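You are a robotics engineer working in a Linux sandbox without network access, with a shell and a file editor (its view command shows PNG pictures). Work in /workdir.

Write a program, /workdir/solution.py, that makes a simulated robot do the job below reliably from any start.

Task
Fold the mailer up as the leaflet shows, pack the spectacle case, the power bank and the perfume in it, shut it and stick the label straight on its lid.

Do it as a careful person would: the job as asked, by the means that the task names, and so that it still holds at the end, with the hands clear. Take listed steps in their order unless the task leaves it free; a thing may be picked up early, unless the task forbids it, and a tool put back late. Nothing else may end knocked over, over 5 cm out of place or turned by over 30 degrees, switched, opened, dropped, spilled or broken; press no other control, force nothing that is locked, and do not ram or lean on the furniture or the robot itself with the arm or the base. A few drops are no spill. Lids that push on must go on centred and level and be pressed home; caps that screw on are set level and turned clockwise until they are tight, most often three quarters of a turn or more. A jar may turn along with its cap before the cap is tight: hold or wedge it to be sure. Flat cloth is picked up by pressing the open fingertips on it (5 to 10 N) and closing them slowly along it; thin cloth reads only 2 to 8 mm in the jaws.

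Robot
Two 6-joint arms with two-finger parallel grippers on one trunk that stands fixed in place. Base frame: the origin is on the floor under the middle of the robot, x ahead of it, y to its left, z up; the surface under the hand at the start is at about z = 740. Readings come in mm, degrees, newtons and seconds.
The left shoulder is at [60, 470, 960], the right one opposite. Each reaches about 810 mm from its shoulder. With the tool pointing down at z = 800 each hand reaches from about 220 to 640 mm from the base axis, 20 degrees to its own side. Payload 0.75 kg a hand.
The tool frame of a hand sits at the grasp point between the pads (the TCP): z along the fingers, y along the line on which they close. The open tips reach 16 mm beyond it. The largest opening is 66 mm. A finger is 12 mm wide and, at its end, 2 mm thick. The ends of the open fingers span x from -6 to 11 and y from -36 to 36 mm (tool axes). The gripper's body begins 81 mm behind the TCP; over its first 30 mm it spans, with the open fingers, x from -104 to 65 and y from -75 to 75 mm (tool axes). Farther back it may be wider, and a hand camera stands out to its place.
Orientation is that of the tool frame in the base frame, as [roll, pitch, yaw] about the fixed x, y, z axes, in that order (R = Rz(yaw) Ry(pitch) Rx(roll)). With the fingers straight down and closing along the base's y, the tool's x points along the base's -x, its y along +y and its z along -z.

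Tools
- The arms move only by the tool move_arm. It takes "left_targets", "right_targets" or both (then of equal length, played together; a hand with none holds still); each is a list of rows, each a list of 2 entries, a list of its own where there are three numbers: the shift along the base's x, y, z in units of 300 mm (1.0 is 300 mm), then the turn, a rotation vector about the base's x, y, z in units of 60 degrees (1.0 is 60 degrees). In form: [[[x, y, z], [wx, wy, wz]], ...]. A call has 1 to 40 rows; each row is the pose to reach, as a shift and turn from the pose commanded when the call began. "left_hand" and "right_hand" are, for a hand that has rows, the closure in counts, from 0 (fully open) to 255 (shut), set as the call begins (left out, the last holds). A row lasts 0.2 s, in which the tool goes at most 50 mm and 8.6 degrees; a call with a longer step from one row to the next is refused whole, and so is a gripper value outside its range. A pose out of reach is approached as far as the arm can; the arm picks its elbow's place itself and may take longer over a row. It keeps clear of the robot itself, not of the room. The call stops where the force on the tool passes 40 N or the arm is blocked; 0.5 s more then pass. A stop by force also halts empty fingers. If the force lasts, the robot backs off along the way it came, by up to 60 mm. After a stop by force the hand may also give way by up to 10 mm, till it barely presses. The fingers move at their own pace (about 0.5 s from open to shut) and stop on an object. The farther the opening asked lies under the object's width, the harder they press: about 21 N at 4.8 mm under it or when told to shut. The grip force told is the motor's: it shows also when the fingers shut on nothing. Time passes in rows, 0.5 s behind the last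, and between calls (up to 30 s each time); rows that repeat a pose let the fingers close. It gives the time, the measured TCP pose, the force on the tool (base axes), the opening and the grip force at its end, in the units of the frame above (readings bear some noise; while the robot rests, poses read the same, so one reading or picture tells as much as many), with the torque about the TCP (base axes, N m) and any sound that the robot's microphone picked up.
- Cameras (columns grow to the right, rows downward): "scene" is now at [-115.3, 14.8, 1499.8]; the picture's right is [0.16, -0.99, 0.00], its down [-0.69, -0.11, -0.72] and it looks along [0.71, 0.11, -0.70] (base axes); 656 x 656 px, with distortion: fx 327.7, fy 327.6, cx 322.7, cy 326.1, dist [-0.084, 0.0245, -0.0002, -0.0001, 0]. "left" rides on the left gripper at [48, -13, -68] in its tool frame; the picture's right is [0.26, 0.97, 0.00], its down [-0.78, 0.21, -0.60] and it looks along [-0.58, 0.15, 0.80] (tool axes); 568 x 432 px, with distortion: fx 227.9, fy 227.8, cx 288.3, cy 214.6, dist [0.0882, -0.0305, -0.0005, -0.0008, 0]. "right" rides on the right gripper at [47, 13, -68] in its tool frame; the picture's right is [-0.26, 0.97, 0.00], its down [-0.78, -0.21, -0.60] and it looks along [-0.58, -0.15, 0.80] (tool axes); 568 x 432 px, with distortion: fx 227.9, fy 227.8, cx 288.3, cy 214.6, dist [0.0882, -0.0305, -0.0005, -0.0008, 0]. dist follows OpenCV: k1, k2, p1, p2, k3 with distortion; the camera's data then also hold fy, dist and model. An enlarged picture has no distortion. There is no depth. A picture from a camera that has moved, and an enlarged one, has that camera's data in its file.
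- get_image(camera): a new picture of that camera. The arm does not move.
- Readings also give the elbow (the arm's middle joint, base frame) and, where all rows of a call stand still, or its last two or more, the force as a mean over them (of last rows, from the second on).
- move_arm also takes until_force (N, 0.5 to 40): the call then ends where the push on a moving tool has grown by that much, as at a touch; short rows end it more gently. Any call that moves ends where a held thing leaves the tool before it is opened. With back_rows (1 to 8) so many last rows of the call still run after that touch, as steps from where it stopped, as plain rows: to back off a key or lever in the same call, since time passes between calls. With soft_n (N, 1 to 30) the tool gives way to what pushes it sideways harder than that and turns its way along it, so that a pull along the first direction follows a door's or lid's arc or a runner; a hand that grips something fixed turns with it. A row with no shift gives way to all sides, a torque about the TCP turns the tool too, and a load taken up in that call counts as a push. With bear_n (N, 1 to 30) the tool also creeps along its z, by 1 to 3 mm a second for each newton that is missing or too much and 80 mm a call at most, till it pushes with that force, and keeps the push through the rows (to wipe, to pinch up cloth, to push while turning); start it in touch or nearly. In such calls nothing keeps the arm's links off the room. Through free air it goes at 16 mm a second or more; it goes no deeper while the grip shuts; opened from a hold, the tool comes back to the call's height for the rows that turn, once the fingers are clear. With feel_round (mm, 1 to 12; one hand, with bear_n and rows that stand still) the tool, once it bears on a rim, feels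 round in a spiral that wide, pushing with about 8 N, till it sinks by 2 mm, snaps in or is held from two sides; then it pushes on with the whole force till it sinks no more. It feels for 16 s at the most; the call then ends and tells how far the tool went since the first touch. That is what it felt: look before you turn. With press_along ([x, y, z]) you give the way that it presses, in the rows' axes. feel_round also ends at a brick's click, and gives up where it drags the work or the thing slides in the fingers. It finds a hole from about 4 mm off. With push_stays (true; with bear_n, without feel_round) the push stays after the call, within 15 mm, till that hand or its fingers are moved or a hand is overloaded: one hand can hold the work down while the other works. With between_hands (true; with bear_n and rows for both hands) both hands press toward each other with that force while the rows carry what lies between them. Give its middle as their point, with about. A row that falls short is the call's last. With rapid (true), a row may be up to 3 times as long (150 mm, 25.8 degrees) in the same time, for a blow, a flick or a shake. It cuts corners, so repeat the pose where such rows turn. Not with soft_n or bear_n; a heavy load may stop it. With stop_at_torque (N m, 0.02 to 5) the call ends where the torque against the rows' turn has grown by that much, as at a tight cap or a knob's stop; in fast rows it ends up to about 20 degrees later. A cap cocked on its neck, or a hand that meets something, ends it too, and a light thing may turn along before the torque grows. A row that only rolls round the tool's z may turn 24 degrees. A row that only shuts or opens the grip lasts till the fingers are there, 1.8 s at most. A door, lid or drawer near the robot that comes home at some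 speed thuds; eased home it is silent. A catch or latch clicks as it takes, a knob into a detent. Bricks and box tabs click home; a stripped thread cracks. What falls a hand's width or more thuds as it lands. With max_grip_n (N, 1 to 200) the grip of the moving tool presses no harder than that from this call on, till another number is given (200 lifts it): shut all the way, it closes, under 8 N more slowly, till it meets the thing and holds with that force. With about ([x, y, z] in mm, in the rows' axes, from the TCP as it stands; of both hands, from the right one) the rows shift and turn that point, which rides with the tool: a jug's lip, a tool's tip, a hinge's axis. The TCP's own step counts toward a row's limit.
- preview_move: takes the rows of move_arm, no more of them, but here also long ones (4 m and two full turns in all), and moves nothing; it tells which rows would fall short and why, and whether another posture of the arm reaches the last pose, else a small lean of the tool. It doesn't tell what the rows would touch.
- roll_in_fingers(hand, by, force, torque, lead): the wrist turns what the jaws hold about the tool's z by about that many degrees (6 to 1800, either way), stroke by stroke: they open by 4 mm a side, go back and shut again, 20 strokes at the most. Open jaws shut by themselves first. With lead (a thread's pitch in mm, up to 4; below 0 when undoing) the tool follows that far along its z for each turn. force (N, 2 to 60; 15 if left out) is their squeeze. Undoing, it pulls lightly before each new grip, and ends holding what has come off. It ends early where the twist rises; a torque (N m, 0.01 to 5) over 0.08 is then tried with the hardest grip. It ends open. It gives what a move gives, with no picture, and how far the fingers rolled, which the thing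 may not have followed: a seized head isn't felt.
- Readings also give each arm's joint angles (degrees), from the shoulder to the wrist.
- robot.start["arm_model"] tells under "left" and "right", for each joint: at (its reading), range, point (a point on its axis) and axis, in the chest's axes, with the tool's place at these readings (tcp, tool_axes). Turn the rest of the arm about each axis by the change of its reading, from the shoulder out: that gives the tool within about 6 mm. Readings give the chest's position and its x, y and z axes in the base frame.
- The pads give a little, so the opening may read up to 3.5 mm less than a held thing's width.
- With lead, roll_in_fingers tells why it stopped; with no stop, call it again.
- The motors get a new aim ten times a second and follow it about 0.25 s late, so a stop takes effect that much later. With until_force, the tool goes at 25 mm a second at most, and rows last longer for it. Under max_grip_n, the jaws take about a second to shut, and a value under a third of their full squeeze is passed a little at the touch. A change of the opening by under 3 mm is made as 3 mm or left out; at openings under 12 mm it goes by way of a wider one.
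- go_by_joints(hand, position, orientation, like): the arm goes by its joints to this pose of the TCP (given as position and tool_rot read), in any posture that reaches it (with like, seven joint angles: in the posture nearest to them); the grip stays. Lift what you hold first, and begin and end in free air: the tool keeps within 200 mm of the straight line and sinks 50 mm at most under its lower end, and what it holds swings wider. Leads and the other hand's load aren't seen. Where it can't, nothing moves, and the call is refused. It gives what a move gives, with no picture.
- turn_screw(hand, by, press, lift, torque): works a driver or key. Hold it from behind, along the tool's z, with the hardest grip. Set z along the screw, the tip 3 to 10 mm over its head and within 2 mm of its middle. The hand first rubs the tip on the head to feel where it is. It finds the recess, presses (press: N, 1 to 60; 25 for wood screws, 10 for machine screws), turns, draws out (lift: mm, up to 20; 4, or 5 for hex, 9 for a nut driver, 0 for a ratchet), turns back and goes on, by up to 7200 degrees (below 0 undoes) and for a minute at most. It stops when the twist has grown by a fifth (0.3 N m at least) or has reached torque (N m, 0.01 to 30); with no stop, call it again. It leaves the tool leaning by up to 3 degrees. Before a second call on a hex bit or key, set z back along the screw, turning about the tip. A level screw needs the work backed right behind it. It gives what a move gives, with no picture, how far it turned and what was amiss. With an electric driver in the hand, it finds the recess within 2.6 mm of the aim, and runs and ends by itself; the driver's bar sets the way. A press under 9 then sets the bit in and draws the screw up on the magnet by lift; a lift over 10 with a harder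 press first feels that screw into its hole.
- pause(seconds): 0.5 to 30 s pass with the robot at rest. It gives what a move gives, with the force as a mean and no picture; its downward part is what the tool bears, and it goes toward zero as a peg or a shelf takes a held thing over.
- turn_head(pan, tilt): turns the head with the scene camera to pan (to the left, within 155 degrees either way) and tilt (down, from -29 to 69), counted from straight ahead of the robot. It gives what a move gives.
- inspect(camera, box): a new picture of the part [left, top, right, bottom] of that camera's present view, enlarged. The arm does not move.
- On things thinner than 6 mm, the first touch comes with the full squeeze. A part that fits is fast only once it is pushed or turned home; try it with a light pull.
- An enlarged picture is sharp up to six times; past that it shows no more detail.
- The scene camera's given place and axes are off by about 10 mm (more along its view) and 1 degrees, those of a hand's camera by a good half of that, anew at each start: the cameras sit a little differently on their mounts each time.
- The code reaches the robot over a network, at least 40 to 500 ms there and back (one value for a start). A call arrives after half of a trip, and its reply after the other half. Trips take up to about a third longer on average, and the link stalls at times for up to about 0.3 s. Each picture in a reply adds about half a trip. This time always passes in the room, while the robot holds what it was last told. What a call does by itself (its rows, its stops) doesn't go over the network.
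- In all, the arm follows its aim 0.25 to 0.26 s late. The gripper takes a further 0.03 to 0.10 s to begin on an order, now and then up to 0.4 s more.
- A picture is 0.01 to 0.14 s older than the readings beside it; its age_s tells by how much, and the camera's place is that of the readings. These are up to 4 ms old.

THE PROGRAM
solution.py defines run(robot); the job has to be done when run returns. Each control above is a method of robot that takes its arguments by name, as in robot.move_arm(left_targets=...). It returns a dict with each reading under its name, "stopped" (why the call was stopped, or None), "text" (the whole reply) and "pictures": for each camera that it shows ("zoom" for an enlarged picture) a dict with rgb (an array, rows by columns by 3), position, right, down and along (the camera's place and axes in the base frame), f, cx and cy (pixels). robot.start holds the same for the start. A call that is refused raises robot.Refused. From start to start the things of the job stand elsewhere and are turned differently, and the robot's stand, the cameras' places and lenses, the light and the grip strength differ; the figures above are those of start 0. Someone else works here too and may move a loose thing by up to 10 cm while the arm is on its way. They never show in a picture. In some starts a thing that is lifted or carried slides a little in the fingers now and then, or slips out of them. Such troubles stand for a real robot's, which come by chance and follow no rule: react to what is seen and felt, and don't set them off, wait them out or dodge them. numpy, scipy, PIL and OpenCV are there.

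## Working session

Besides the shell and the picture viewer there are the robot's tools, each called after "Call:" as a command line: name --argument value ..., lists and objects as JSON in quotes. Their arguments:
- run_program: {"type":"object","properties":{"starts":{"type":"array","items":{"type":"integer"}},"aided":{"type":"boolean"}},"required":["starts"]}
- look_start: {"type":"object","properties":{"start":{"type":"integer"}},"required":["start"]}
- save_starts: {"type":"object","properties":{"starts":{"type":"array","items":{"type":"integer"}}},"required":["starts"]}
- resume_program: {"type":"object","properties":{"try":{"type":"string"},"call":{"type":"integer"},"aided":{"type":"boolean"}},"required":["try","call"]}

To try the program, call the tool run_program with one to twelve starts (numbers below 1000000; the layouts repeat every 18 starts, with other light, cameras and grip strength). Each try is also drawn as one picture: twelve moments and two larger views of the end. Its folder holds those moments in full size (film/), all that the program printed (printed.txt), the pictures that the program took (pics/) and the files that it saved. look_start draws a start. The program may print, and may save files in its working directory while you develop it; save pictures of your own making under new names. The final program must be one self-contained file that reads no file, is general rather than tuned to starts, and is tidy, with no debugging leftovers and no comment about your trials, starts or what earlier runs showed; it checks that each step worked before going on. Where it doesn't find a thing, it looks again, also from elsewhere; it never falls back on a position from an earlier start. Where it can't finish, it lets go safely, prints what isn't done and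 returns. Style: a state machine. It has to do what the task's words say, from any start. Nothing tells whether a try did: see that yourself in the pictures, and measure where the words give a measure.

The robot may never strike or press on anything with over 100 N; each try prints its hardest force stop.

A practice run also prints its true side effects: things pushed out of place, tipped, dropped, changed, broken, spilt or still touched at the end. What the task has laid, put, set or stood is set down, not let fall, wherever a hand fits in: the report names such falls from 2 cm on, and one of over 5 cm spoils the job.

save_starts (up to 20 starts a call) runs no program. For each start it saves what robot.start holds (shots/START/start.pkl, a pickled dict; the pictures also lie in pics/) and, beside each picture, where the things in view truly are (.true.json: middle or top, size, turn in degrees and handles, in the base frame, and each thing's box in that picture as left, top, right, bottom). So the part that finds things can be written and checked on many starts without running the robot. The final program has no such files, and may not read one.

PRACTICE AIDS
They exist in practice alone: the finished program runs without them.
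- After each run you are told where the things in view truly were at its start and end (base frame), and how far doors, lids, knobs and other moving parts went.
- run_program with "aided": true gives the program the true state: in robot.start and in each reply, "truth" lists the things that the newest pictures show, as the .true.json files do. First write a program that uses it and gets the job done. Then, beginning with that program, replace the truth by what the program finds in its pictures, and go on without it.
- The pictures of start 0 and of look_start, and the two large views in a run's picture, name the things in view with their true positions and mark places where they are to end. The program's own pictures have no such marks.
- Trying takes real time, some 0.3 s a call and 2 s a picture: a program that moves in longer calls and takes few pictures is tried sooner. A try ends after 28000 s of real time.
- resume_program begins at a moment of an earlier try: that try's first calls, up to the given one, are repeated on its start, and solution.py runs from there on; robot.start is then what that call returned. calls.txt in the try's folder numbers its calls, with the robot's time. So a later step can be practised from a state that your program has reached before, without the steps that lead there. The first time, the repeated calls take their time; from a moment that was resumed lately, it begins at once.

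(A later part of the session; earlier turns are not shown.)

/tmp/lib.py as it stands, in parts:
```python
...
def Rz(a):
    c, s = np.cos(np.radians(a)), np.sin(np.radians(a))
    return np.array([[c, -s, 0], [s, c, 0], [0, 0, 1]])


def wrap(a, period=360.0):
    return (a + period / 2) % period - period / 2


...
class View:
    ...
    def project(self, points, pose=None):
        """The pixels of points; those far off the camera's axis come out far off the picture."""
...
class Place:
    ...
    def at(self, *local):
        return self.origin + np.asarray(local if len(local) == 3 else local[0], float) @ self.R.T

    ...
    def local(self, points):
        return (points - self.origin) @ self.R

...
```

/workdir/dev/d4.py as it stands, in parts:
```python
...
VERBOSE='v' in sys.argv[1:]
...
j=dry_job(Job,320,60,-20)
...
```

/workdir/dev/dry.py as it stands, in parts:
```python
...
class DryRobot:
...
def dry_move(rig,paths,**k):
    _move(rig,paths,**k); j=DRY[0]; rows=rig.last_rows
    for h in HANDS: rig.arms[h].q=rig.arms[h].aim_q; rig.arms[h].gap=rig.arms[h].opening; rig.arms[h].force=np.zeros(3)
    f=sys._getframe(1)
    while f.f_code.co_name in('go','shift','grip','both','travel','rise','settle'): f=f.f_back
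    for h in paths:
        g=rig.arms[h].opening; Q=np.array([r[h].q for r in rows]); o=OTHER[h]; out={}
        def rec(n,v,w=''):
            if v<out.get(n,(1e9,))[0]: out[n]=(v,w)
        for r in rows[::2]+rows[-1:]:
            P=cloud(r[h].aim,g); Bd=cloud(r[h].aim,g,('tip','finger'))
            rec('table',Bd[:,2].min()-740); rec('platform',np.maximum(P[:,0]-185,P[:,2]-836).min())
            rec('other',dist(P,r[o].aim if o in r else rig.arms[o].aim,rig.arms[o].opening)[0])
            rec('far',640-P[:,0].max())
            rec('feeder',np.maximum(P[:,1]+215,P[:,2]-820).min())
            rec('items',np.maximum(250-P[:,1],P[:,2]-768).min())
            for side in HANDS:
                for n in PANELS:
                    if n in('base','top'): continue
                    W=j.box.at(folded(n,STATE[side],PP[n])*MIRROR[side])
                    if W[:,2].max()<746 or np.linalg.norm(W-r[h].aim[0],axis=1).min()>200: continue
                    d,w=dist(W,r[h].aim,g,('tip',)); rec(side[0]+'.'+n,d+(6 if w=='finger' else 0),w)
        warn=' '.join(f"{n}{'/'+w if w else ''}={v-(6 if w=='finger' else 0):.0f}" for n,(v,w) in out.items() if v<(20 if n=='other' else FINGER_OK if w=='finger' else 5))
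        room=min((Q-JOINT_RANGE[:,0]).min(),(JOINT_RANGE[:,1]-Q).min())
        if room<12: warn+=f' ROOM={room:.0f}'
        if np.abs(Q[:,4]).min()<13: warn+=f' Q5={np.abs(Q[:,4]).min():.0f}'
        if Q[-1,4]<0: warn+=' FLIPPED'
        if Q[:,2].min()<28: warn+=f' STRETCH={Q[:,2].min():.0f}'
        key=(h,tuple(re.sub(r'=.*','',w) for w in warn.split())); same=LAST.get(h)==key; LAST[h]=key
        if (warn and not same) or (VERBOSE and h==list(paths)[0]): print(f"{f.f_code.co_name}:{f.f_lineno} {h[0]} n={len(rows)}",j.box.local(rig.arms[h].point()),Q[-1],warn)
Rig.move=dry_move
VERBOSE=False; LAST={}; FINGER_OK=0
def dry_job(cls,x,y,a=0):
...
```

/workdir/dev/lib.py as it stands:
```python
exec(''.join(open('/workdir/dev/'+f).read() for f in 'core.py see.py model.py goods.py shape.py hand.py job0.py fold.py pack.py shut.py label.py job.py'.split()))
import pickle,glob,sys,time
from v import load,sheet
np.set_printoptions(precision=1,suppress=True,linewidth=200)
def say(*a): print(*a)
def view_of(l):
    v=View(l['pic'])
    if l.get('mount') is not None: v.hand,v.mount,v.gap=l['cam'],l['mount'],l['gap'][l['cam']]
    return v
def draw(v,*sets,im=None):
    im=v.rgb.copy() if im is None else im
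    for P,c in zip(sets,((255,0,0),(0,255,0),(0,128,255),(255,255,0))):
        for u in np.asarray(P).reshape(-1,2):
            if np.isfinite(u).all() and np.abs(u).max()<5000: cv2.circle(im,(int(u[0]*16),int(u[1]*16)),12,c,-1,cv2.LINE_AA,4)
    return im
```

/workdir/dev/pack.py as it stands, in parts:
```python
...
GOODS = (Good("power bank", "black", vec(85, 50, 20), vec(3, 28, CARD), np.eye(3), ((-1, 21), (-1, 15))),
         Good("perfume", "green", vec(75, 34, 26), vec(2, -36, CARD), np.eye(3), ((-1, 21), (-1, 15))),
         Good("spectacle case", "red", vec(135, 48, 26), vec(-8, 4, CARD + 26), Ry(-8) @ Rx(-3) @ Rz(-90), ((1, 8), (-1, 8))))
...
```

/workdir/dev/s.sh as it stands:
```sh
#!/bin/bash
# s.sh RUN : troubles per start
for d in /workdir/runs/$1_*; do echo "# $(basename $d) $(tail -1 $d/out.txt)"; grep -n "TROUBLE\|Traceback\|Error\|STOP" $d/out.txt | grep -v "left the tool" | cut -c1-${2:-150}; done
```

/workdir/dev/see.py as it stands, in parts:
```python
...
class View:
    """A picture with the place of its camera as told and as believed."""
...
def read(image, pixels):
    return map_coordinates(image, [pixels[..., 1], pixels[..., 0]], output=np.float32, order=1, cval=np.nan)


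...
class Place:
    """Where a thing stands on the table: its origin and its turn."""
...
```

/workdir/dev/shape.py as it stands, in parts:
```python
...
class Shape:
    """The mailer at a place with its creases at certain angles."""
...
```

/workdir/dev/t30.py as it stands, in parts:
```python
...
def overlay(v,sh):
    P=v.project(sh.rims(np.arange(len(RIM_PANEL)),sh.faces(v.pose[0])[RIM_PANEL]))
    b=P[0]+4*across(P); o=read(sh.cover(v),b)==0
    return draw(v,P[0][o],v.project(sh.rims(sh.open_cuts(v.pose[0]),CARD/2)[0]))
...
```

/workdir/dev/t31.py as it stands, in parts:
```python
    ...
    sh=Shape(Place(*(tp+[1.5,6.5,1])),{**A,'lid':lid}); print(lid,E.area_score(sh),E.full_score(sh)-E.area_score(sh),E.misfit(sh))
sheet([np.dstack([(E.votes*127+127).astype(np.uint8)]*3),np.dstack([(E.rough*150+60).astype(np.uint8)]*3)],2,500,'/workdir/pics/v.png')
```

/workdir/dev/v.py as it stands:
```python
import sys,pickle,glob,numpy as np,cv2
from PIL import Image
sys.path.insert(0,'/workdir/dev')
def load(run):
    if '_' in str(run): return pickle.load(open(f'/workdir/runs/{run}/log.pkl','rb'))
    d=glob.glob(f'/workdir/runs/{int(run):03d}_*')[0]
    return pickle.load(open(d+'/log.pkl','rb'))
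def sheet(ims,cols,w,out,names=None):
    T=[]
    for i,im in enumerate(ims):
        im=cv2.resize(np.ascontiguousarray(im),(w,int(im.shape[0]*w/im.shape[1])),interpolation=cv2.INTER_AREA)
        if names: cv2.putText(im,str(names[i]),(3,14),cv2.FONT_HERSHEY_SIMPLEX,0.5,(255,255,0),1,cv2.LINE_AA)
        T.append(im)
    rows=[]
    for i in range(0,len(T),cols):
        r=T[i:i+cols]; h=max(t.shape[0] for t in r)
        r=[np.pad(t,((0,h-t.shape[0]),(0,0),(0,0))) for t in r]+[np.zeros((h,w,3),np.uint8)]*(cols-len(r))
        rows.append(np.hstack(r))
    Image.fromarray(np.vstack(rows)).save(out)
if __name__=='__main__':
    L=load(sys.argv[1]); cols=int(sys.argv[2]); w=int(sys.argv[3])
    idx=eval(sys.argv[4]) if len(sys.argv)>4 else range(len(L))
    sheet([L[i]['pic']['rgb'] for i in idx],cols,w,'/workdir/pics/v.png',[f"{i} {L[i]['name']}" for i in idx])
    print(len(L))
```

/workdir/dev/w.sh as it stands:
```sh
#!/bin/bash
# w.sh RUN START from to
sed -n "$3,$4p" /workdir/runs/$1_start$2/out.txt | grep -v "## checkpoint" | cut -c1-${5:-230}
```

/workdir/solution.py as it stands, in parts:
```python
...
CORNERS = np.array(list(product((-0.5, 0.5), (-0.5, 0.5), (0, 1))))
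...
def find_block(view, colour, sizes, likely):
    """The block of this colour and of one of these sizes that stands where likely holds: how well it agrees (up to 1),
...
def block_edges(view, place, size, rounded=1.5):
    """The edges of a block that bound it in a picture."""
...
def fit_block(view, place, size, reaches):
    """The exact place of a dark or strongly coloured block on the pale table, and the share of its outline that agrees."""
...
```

```bash
cd /workdir/dev; ./w.sh 071 5 156 171 200;  ./w.sh 071 7 118 137 160; ./w.sh 071 8 126 139 160; cat > ov.py <<'E'
# ov.py run_start:idx ... -> overlays
__name__='x'; exec(open('t30.py').read())
ims=[];names=[];C={}
for a in sys.argv[3:]:
    r,i=a.split(':'); r=r.replace('_','_start'); L=C[r]=C.get(r) or load(r); l=L[int(i)]; v=View(l['pic'])
    ims.append(overlay(v,Shape(Place(*l['shape'][0]),l['shape'][1])) if 'shape' in l else v.rgb); names.append(a+' '+l['name'])
sheet(ims,int(sys.argv[1]),int(sys.argv[2]),'/workdir/pics/v.png',names)
E
```

```text
   led r [ 20.4  61.5 116.8] F [-3.3  2.7  1.8] g 66.0
   squeezed 94 r [ 48.8  57.9 116.9] F [ 5.6 -2.1 -1.1] g 6.6 bw=89 fw=89 lbe=90 lfe=90? liw=92 llw=94? low=90 lwt=88 lid=6 rbe=90 rfe=90? riw=99? rlw=172 row=90? rwt=88 [381.  15.  -6.] t 0
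   see 95 [384.5  20.   -4.8] [3.5 5.  0.7] 0.000 right wing=95/91 lid=13/13? tilt 0
## 20 fold the tuck 706.7 bw=89? fw=89? lbe=90 lfe=90? liw=92 llw=94 low=90 lwt=88 lid=13? rbe=90 rfe=90? riw=91? rlw=91 row=90 rwt=88
   rolled 96 l [ -0.8  67.  166.3] F [-4.   1.9 -0.1] g 2.0 bw=89? fw=89? lbe=90? lfe=90? liw=92? llw=94 low=90? lwt=88 lid=18 rbe=90 rfe=90 riw=91 rlw=91 row=90 rwt=88 tf=91 [382.  15.  -6.] t 0
   see 97 [382.6  21.1  -4.9] [0.6 6.1 1. ] 0.001 tuck=210/46? tilt 0
TROUBLE fold the tuck: the tuck crease stands at 210 degrees
   trouble 98 l [ 12.1 137.3 186. ] F [ 2.8 -1.3 -3.3] g 16.0 bw=89 fw=90 lbe=90? lfe=90? liw=92? llw=94 low=90? lwt=88? lid=16 rbe=90 rfe=90 riw=91 rlw=91 row=90 rwt=88 tf=46? [382.  15.  -6.] t 0
   see 99 [385.6  21.2  -3.6] [1.6 5.2 0.8] 0.001 lid=15/16? tuck=210/46? tilt 0
## 21 fold the tuck 745.6 bw=89? fw=90? lbe=90 lfe=90? liw=92 llw=94 low=90 lwt=88 lid=16? rbe=90 rfe=90? riw=91? rlw=91 row=90 rwt=88 tf=46?
   rolled 100 l [  0.5  67.2 165.2] F [-3.1  2.4  1. ] g 2.0 bw=89? fw=90? lbe=90? lfe=90? liw=92? llw=94 low=90? lwt=88 lid=17 rbe=90 rfe=90 riw=91 rlw=91 row=90 rwt=88 tf=94 [384.  16.  -4.] t 0
   see 101 [388.3  22.6  -3.8] [3.3 6.6 0.9] 0.003 tuck=155/48? tilt 0
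TROUBLE fold the tuck: the tuck crease stands at 155 degrees
   trouble 102 l [  3.5 134.6 189.9] F [ 2.7  0.1 -2.8] g 16.0 bw=89 fw=90 lbe=90? lfe=90? liw=92? llw=94 low=90? lwt=88? lid=14 rbe=90 rfe=90 riw=91 rlw=91 row=90 rwt=88 tf=48? [385.  16.  -5.] t 0
   fit 40 0.7 [-0.2 -0.2  0. ] -0.2
   down [-1.9  0.3 -2.3] [-0.4 -0.8  2. ]
   down [-2.   0.2 -1.7] [ 0.2 -0.7  1.4]
   down [-1.5  0.  -1.6] [ 0.6 -1.1  1.6]
   gripped 82 l [146.5 261.8   6.8] F [-0.9 -0.2  3.7] g 49.9 bw=89 fw=89? lbe=90 lfe=90 liw=99 llw=9 low=90 lwt=80 lid=13 rbe=90? rfe=90? riw=98? rlw=-1? row=9
   over 83 l [ 2.  28.6 81.9] F [-2.4  3.9 -0.1] g 49.9 bw=89 fw=89 lbe=90 lfe=90 liw=99 llw=9 low=90 lwt=80 lid=13 rbe=90? rfe=90? riw=98? rlw=-1? row=90? rwt=
   set 84 l [ 4.5 26.6  9. ] F [-0.7  1.9  4.4] g 49.9 bw=89 fw=89 lbe=90 lfe=90 liw=99 llw=9? low=90 lwt=80 lid=13 rbe=90? rfe=90? riw=98 rlw=-1? row=90 rwt=81
   see 85 [387.4  24.8  -2.6] [-1.6  0.8  0.3] 0.004 lid=13/13? tilt 0
## 17 pack the perfume 652.1 bw=89? fw=89? lbe=90 lfe=90 liw=99 llw=9 low=90 lwt=80 lid=13? rbe=90? rfe=90? riw=98? rlw=-1 row=90? rwt=81?
   seek perfume 0.7 [549.1 363.4 740. ] 60
   fit 130 0.4 [-3.3  3.8  0. ] 2.8
TROUBLE pack the perfume: the perfume is not where it was
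   trouble 88 l [142.7 342.7 145.7] F [-5.3  0.8  0.7] g 65.9 bw=89? fw=89? lbe=90 lfe=90 liw=99 llw=9 low=90 lwt=80 lid=13 rbe=90? rfe=90? riw=98? rlw=-1? row=
   see 89 [387.5  24.7  -2.6] [-1.5  0.7  0.3] 0.002 lid=13/13? tilt 0
## 18 pack the perfume 661.2 bw=89? fw=89? lbe=90 lfe=90 liw=99 llw=9 low=90 lwt=80 lid=13? rbe=90? rfe=90? riw=98? rlw=-1 row=90 rwt=81
   seek perfume 0.3 [539.7 334.2 740. ] 24
TROUBLE pack the perfume: the perfume is not in sight
   trouble 91 l [-33.9 273.4 159. ] F [ 4.1 -1.2 -1. ] g 65.9 bw=89? fw=89? lbe=90 lfe=90 liw=99 llw=9 low=90 lwt=80 lid=13? rbe=90? rfe=90? riw=98? rlw=-1 row=
   see 81 [391.1  24.7  -3.5] [3.1 3.7 1.2] 0.001 left outer=90/90 right outer=89/90 lid=14/14? tilt 0
## 18 pack the power bank 703.0 bw=86? fw=90? lbe=90? lfe=90 liw=97 llw=8 low=90 lwt=82 lid=14? rbe=90? rfe=90? riw=99? rlw=-1 row=90? rwt=80?
   seek power bank 0.9 [518.6 292.9 740. ] 24
   fit 130 0.5 [-0.5  2.1  0. ] 0.0
   fit 40 0.0 [0. 0. 0.] 0.0
TROUBLE pack the power bank: the power bank is not where it was
   trouble 85 l [114.9 282.   47.7] F [ 1.1 -0.7  0.8] g 66.0 bw=89 fw=90? lbe=90 lfe=90 liw=97 llw=8 low=90 lwt=82 lid=14 rbe=90? rfe=90? riw=99? rlw=-1? row=9
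   see 86 [391.1  24.8  -3.5] [3.1 3.8 1.1] 0.001 lid=14/14? tilt 0
## 19 pack the power bank 729.0 bw=89? fw=90? lbe=90 lfe=90 liw=97 llw=8 low=90 lwt=82 lid=14? rbe=90? rfe=90? riw=99? rlw=-1 row=90 rwt=80
   seek power bank 0.4 [387.1 282.4 740. ] 168
TROUBLE pack the power bank: the power bank is not in sight
   trouble 88 l [-37.9 272.9 160.3] F [ 3.4 -1.8 -0.9] g 66.0 bw=89? fw=90? lbe=90 lfe=90 liw=97 llw=8 low=90 lwt=82 lid=14? rbe=90? rfe=90? riw=99? rlw=-1 row=
```

```bash
cd /workdir/dev; python3 ov.py 4 480 071_8:35 071_5:97 071_16:67 071_0:38 071_7:87 071_8:83 071_8:84 071_8:87
```

```text
(no output)
```

View /workdir/pics/v.png

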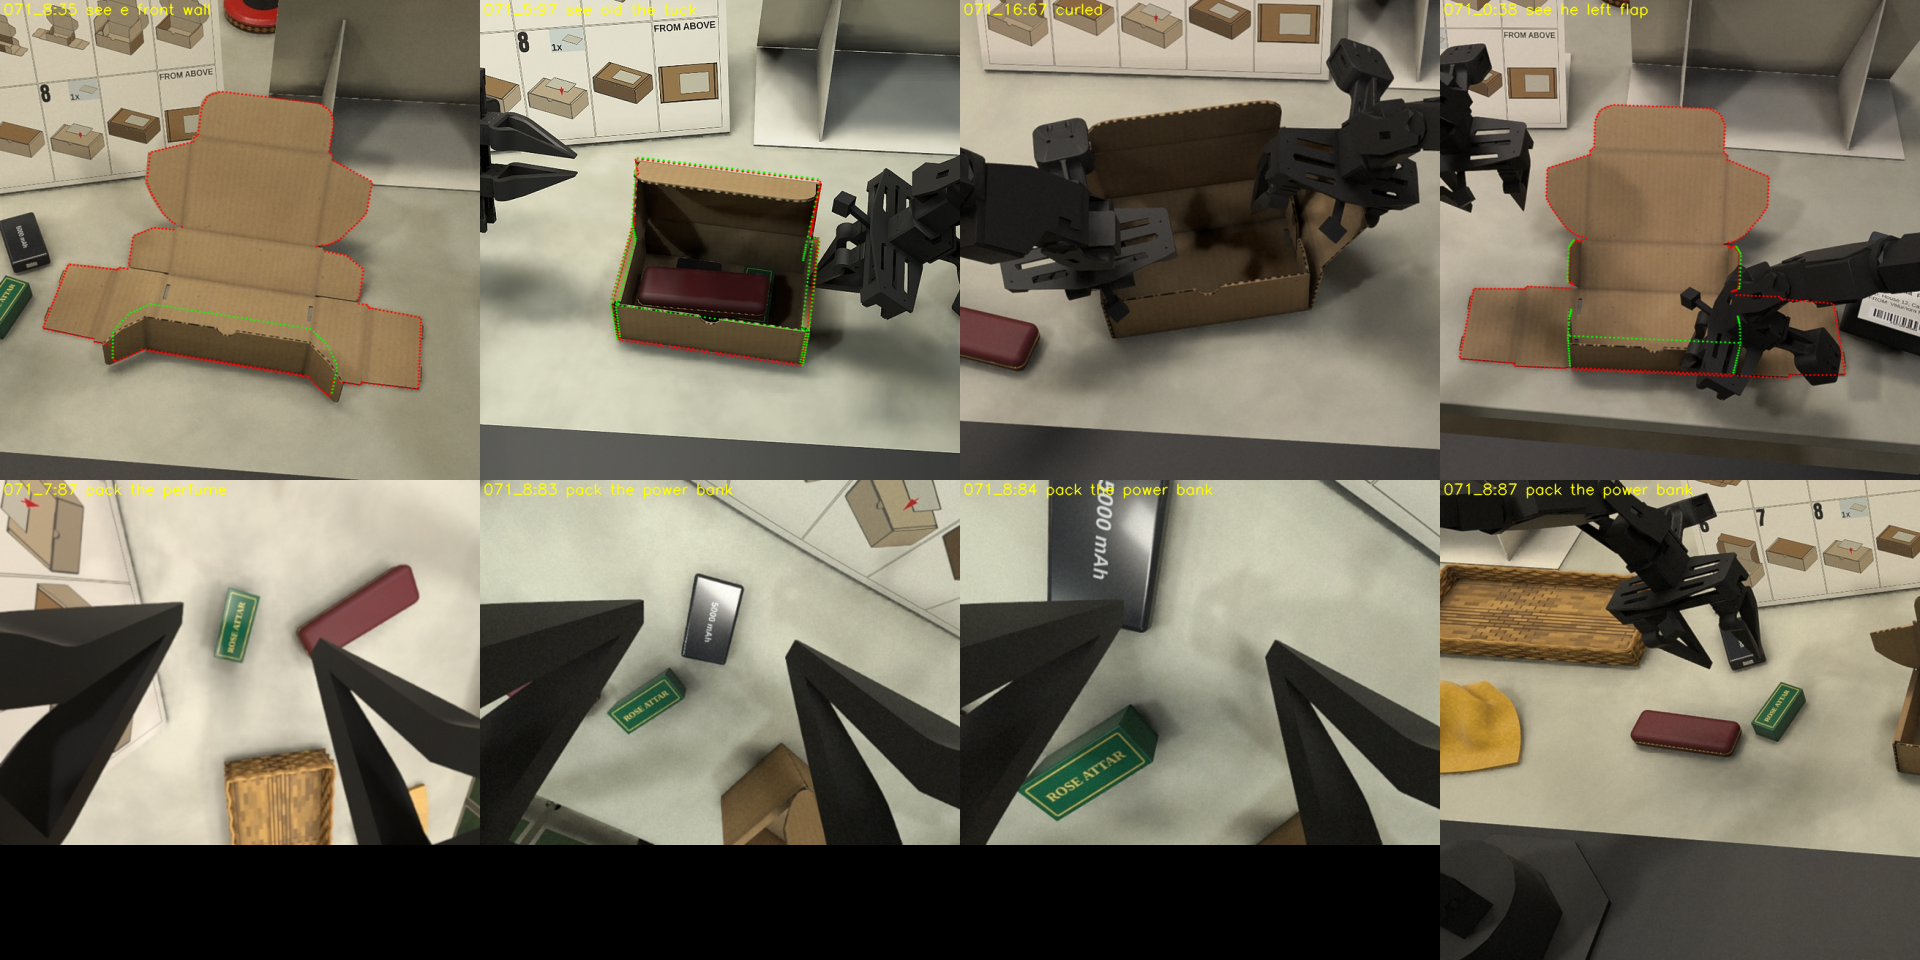

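```bash
cd /workdir/dev
cat > t32.py <<'E'
exec(open('lib.py').read()); import json
LAY={}
for s in range(18):
    T={}
    for f in glob.glob(f'../shots/{s}/pics/*.true.json'):
        d=json.load(open(f)); d=d if isinstance(d,list) else d.get('things',d)
        for t in d: T[t['name']]=t
    LAY[s]=T
def foot(t):
    c=np.array(t['centre'][:2]); return c+(CORNERS[::2,:2]*t['size'][:2])@Rz(t['yaw'])[:2,:2].T
if __name__=='__main__':
  print(LAY[0]['label'], LAY[0].get('label feeder'))
  for s,T in LAY.items():
    out=f"{s:2d} "
    l=T['label']; P=Place(*l['centre'][:2],l['yaw']+90); F=P.at(np.array([(-9,59,0),(111,59,0)]))[:,:2]
    out+=f"feeder {F[0].round()} {F[1].round()} "
    for n in ('spectacle case','power bank','perfume','basket','facecloth'):
        if n in T:
            f=foot(T[n]); k=f[:,1].argmin()
            if f[k,1]<330: out+=f" {n[:4]} {f[k].round()}"
    print(out,[n for n in T if not n.startswith('mailer') and n not in('spectacle case','power bank','perfume','label','label feeder')])
E
python3 t32.py
```

```text
{'name': 'label', 'centre': [390.0, -274.0, 815.0], 'size': [100.0, 66.0, 0.0], 'yaw': -107.0, 'tilt': 0, 'foot_top_z': [815.0, 816.0]} None
 0 feeder [ 399. -215.] [ 513. -250.]  []
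 1 feeder [ 475. -225.] [ 584. -274.]  spec [289. 288.] powe [514. 290.] []
 2 feeder [ 367. -257.] [ 486. -247.]  spec [234. 277.] powe [504. 260.] []
 3 feeder [ 365. -317.] [ 483. -298.]  spec [230. 291.] []
 4 feeder [ 462. -237.] [ 558. -310.]  spec [292. 320.] powe [523. 265.] []
 5 feeder [ 305. -315.] [ 398. -239.]  powe [413. 288.] perf [255. 297.] []
 6 feeder [ 528. -240.] [ 631. -178.]  []
 7 feeder [ 268. -240.] [ 364. -313.]  spec [361. 317.] powe [505. 251.] perf [554. 329.] []
 8 feeder [ 384. -333.] [ 504. -324.]  powe [495. 252.] perf [442. 265.] []
 9 feeder [ 447. -286.] [ 548. -350.]  powe [486. 247.] []
10 feeder [ 291. -301.] [ 407. -272.]  powe [520. 308.] []
11 feeder [ 384. -356.] [ 504. -362.]  spec [300. 263.] perf [516. 304.] []
12 feeder [ 334. -257.] [ 454. -268.]  spec [272. 327.] powe [370. 247.] perf [448. 289.] []
13 feeder [ 481. -317.] [ 599. -297.]  spec [364. 282.] powe [511. 255.] []
14 feeder [ 246. -331.] [ 364. -308.]  spec [309. 303.] powe [384. 265.] []
15 feeder [ 415. -286.] [ 535. -290.]  powe [468. 257.] []
16 feeder [ 503. -247.] [ 613. -294.]  spec [317. 268.] []
17 feeder [ 429. -270.] [ 526. -199.]  spec [249. 318.] powe [471. 254.] []
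```

```bash
cd /workdir/dev; cat > t33.py <<'E'
exec(open('lib.py').read())
ims=[];names=[]
for r in sys.argv[1:]:
  for d in sorted(glob.glob(f'../runs/{r}_*')):
    L=load(d.split('/')[-1])
    for i,l in enumerate(L):
        if l.get('cam')=='left' and l['name'].startswith('pack'):
            g=[g for g in GOODS if g.name in l['name']][0]; v=view_of(l); t=l['truth'][g.name]
            t0=time.time(); sc,pl,size=find_block(v,g.colour,[g.size],lambda x,y:np.hypot(x-t['centre'][0],y-t['centre'][1])<60)
            if pl is None: print(d[-8:],i,g.name,'none'); continue
            out=[]
            for reaches in ((16,8,5,4),(16,10,6)):
                p,share=fit_block(v,pl,size,reaches); out+=[round(share,2),(p.origin[:2]-t['centre'][:2]),round(wrap(p.angle-t['yaw'],180),1)]
            print(d[-8:],i,g.name,t['size'],round(sc,2),*out,round(time.time()-t0,1))
            ims.append(draw(v,v.project(p.at(block_edges(v,p,size)[0])))[:330,120:460]); names.append(i)
sheet(ims,6,320,'/workdir/pics/v.png',names)
E
python3 t33.py 071
cat >> d4.py <<'E'
E
python3 - <<'E'
s=open('/workdir/dev/dry.py').read()
s=s.replace("            rec('far',","            for zz in (770,820):\n                B=j.box.local(P[P[:,2]<zz]); key=(getattr(j,'state',''),h,zz)\n                if len(B) and 'carry' not in f.f_code.co_name and 'drag' not in f.f_code.co_name: k=np.abs(B[:,1]).argmax(); FOOT[key]=max(FOOT.get(key,(0,0)),(round(abs(B[k,1])),round(B[k,0])))\n            rec('far',")
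s=s.replace("VERBOSE=False; LAST={}","FOOT={}; VERBOSE=False; LAST={}")
open('/workdir/dev/dry.py','w').write(s)
E
echo "if 'foot' in sys.argv: [print(k,v) for k,v in FOOT.items() if v[0]>150]" >> d4.py; python3 d4.py foot | grep "^("
```

```text
1_start5 72 power bank [85.0, 50.0, 20.0] 0.91 0.5 [-5.5  8.7] 1.7 0.56 [-5.4  8.7] 1.7 0.1
1_start5 73 power bank [85.0, 50.0, 20.0] 0.88 0.5 [-4.5  9.3] 1.7 0.5 [-4.5  9.3] 1.7 0.1
1_start5 79 perfume [75.0, 34.0, 26.0] 0.72 1.0 [-0.8  7.6] 1.6 0.96 [-1.   7.6] 1.0 0.1
1_start5 80 perfume [75.0, 34.0, 26.0] 0.76 1.0 [-5.1  7.3] 1.7 1.0 [-5.2  7.3] 1.6 0.1
1_start5 86 spectacle case [135.0, 48.0, 26.0] 0.92 0.6 [-5.4  3.4] 0.8 0.72 [-5.6  3.4] 0.5 0.1
1_start5 87 spectacle case [135.0, 48.0, 26.0] 0.88 0.59 [-3.7  1.2] 0.5 0.61 [-3.8  1.2] 0.4 0.1
1_start7 80 power bank [85.0, 50.0, 20.0] 0.74 0.66 [-2.6  0.7] 0.0 1.0 [-2.6  0.5] 0.1 0.1
1_start7 81 power bank [85.0, 50.0, 20.0] 0.82 0.71 [-2.8  0.6] -0.2 0.68 [-2.8  0.5] -0.1 0.1
1_start7 87 perfume [75.0, 34.0, 26.0] 0.59 0.45 [-5.1 -0.9] 0.8 0.52 [-5.2 -0.7] 0.9 0.1
1_start8 83 power bank [85.0, 50.0, 20.0] 0.89 0.5 [0.5 5.6] 1.2 0.96 [0.4 5.3] 1.2 0.1
1_start8 84 power bank [85.0, 50.0, 20.0] 0.87 0.89 [-3.7  1.7] 0.7 0.86 [-4.   1.6] 0.7 0.1
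('lift the lid', 'right', 820) (222, 36)
('lift the lid', 'right', 770) (202, 44)
('lift the lid', 'left', 820) (167, 278)
('raise the back wall', 'right', 820) (197, 17)
('raise the back wall', 'right', 770) (151, -55)
('raise the back wall', 'left', 820) (228, 234)
('lift the front wall', 'right', 820) (191, 111)
('raise the front wall', 'right', 820) (191, 111)
('fold the right front ear', 'left', 820) (179, -34)
('fold the right front ear', 'right', 820) (222, -84)
('fold the right back ear', 'right', 820) (239, 29)
('fold the right back ear', 'right', 770) (183, 60)
('fold the left front ear', 'right', 820) (179, -84)
('fold the left front ear', 'left', 820) (222, -117)
('fold the left back ear', 'left', 820) (239, 54)
('fold the left back ear', 'left', 770) (183, 62)
('raise the left flap', 'right', 820) (179, -28)
('raise the left flap', 'left', 820) (344, 25)
('raise the left flap', 'left', 770) (275, 12)
('roll the left wall', 'right', 820) (173, -21)
('roll the left wall', 'left', 820) (285, -38)
('raise the right flap', 'left', 820) (189, -67)
('raise the right flap', 'right', 820) (344, 25)
('raise the right flap', 'right', 770) (275, 12)
('roll the right wall', 'right', 820) (285, -38)
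```

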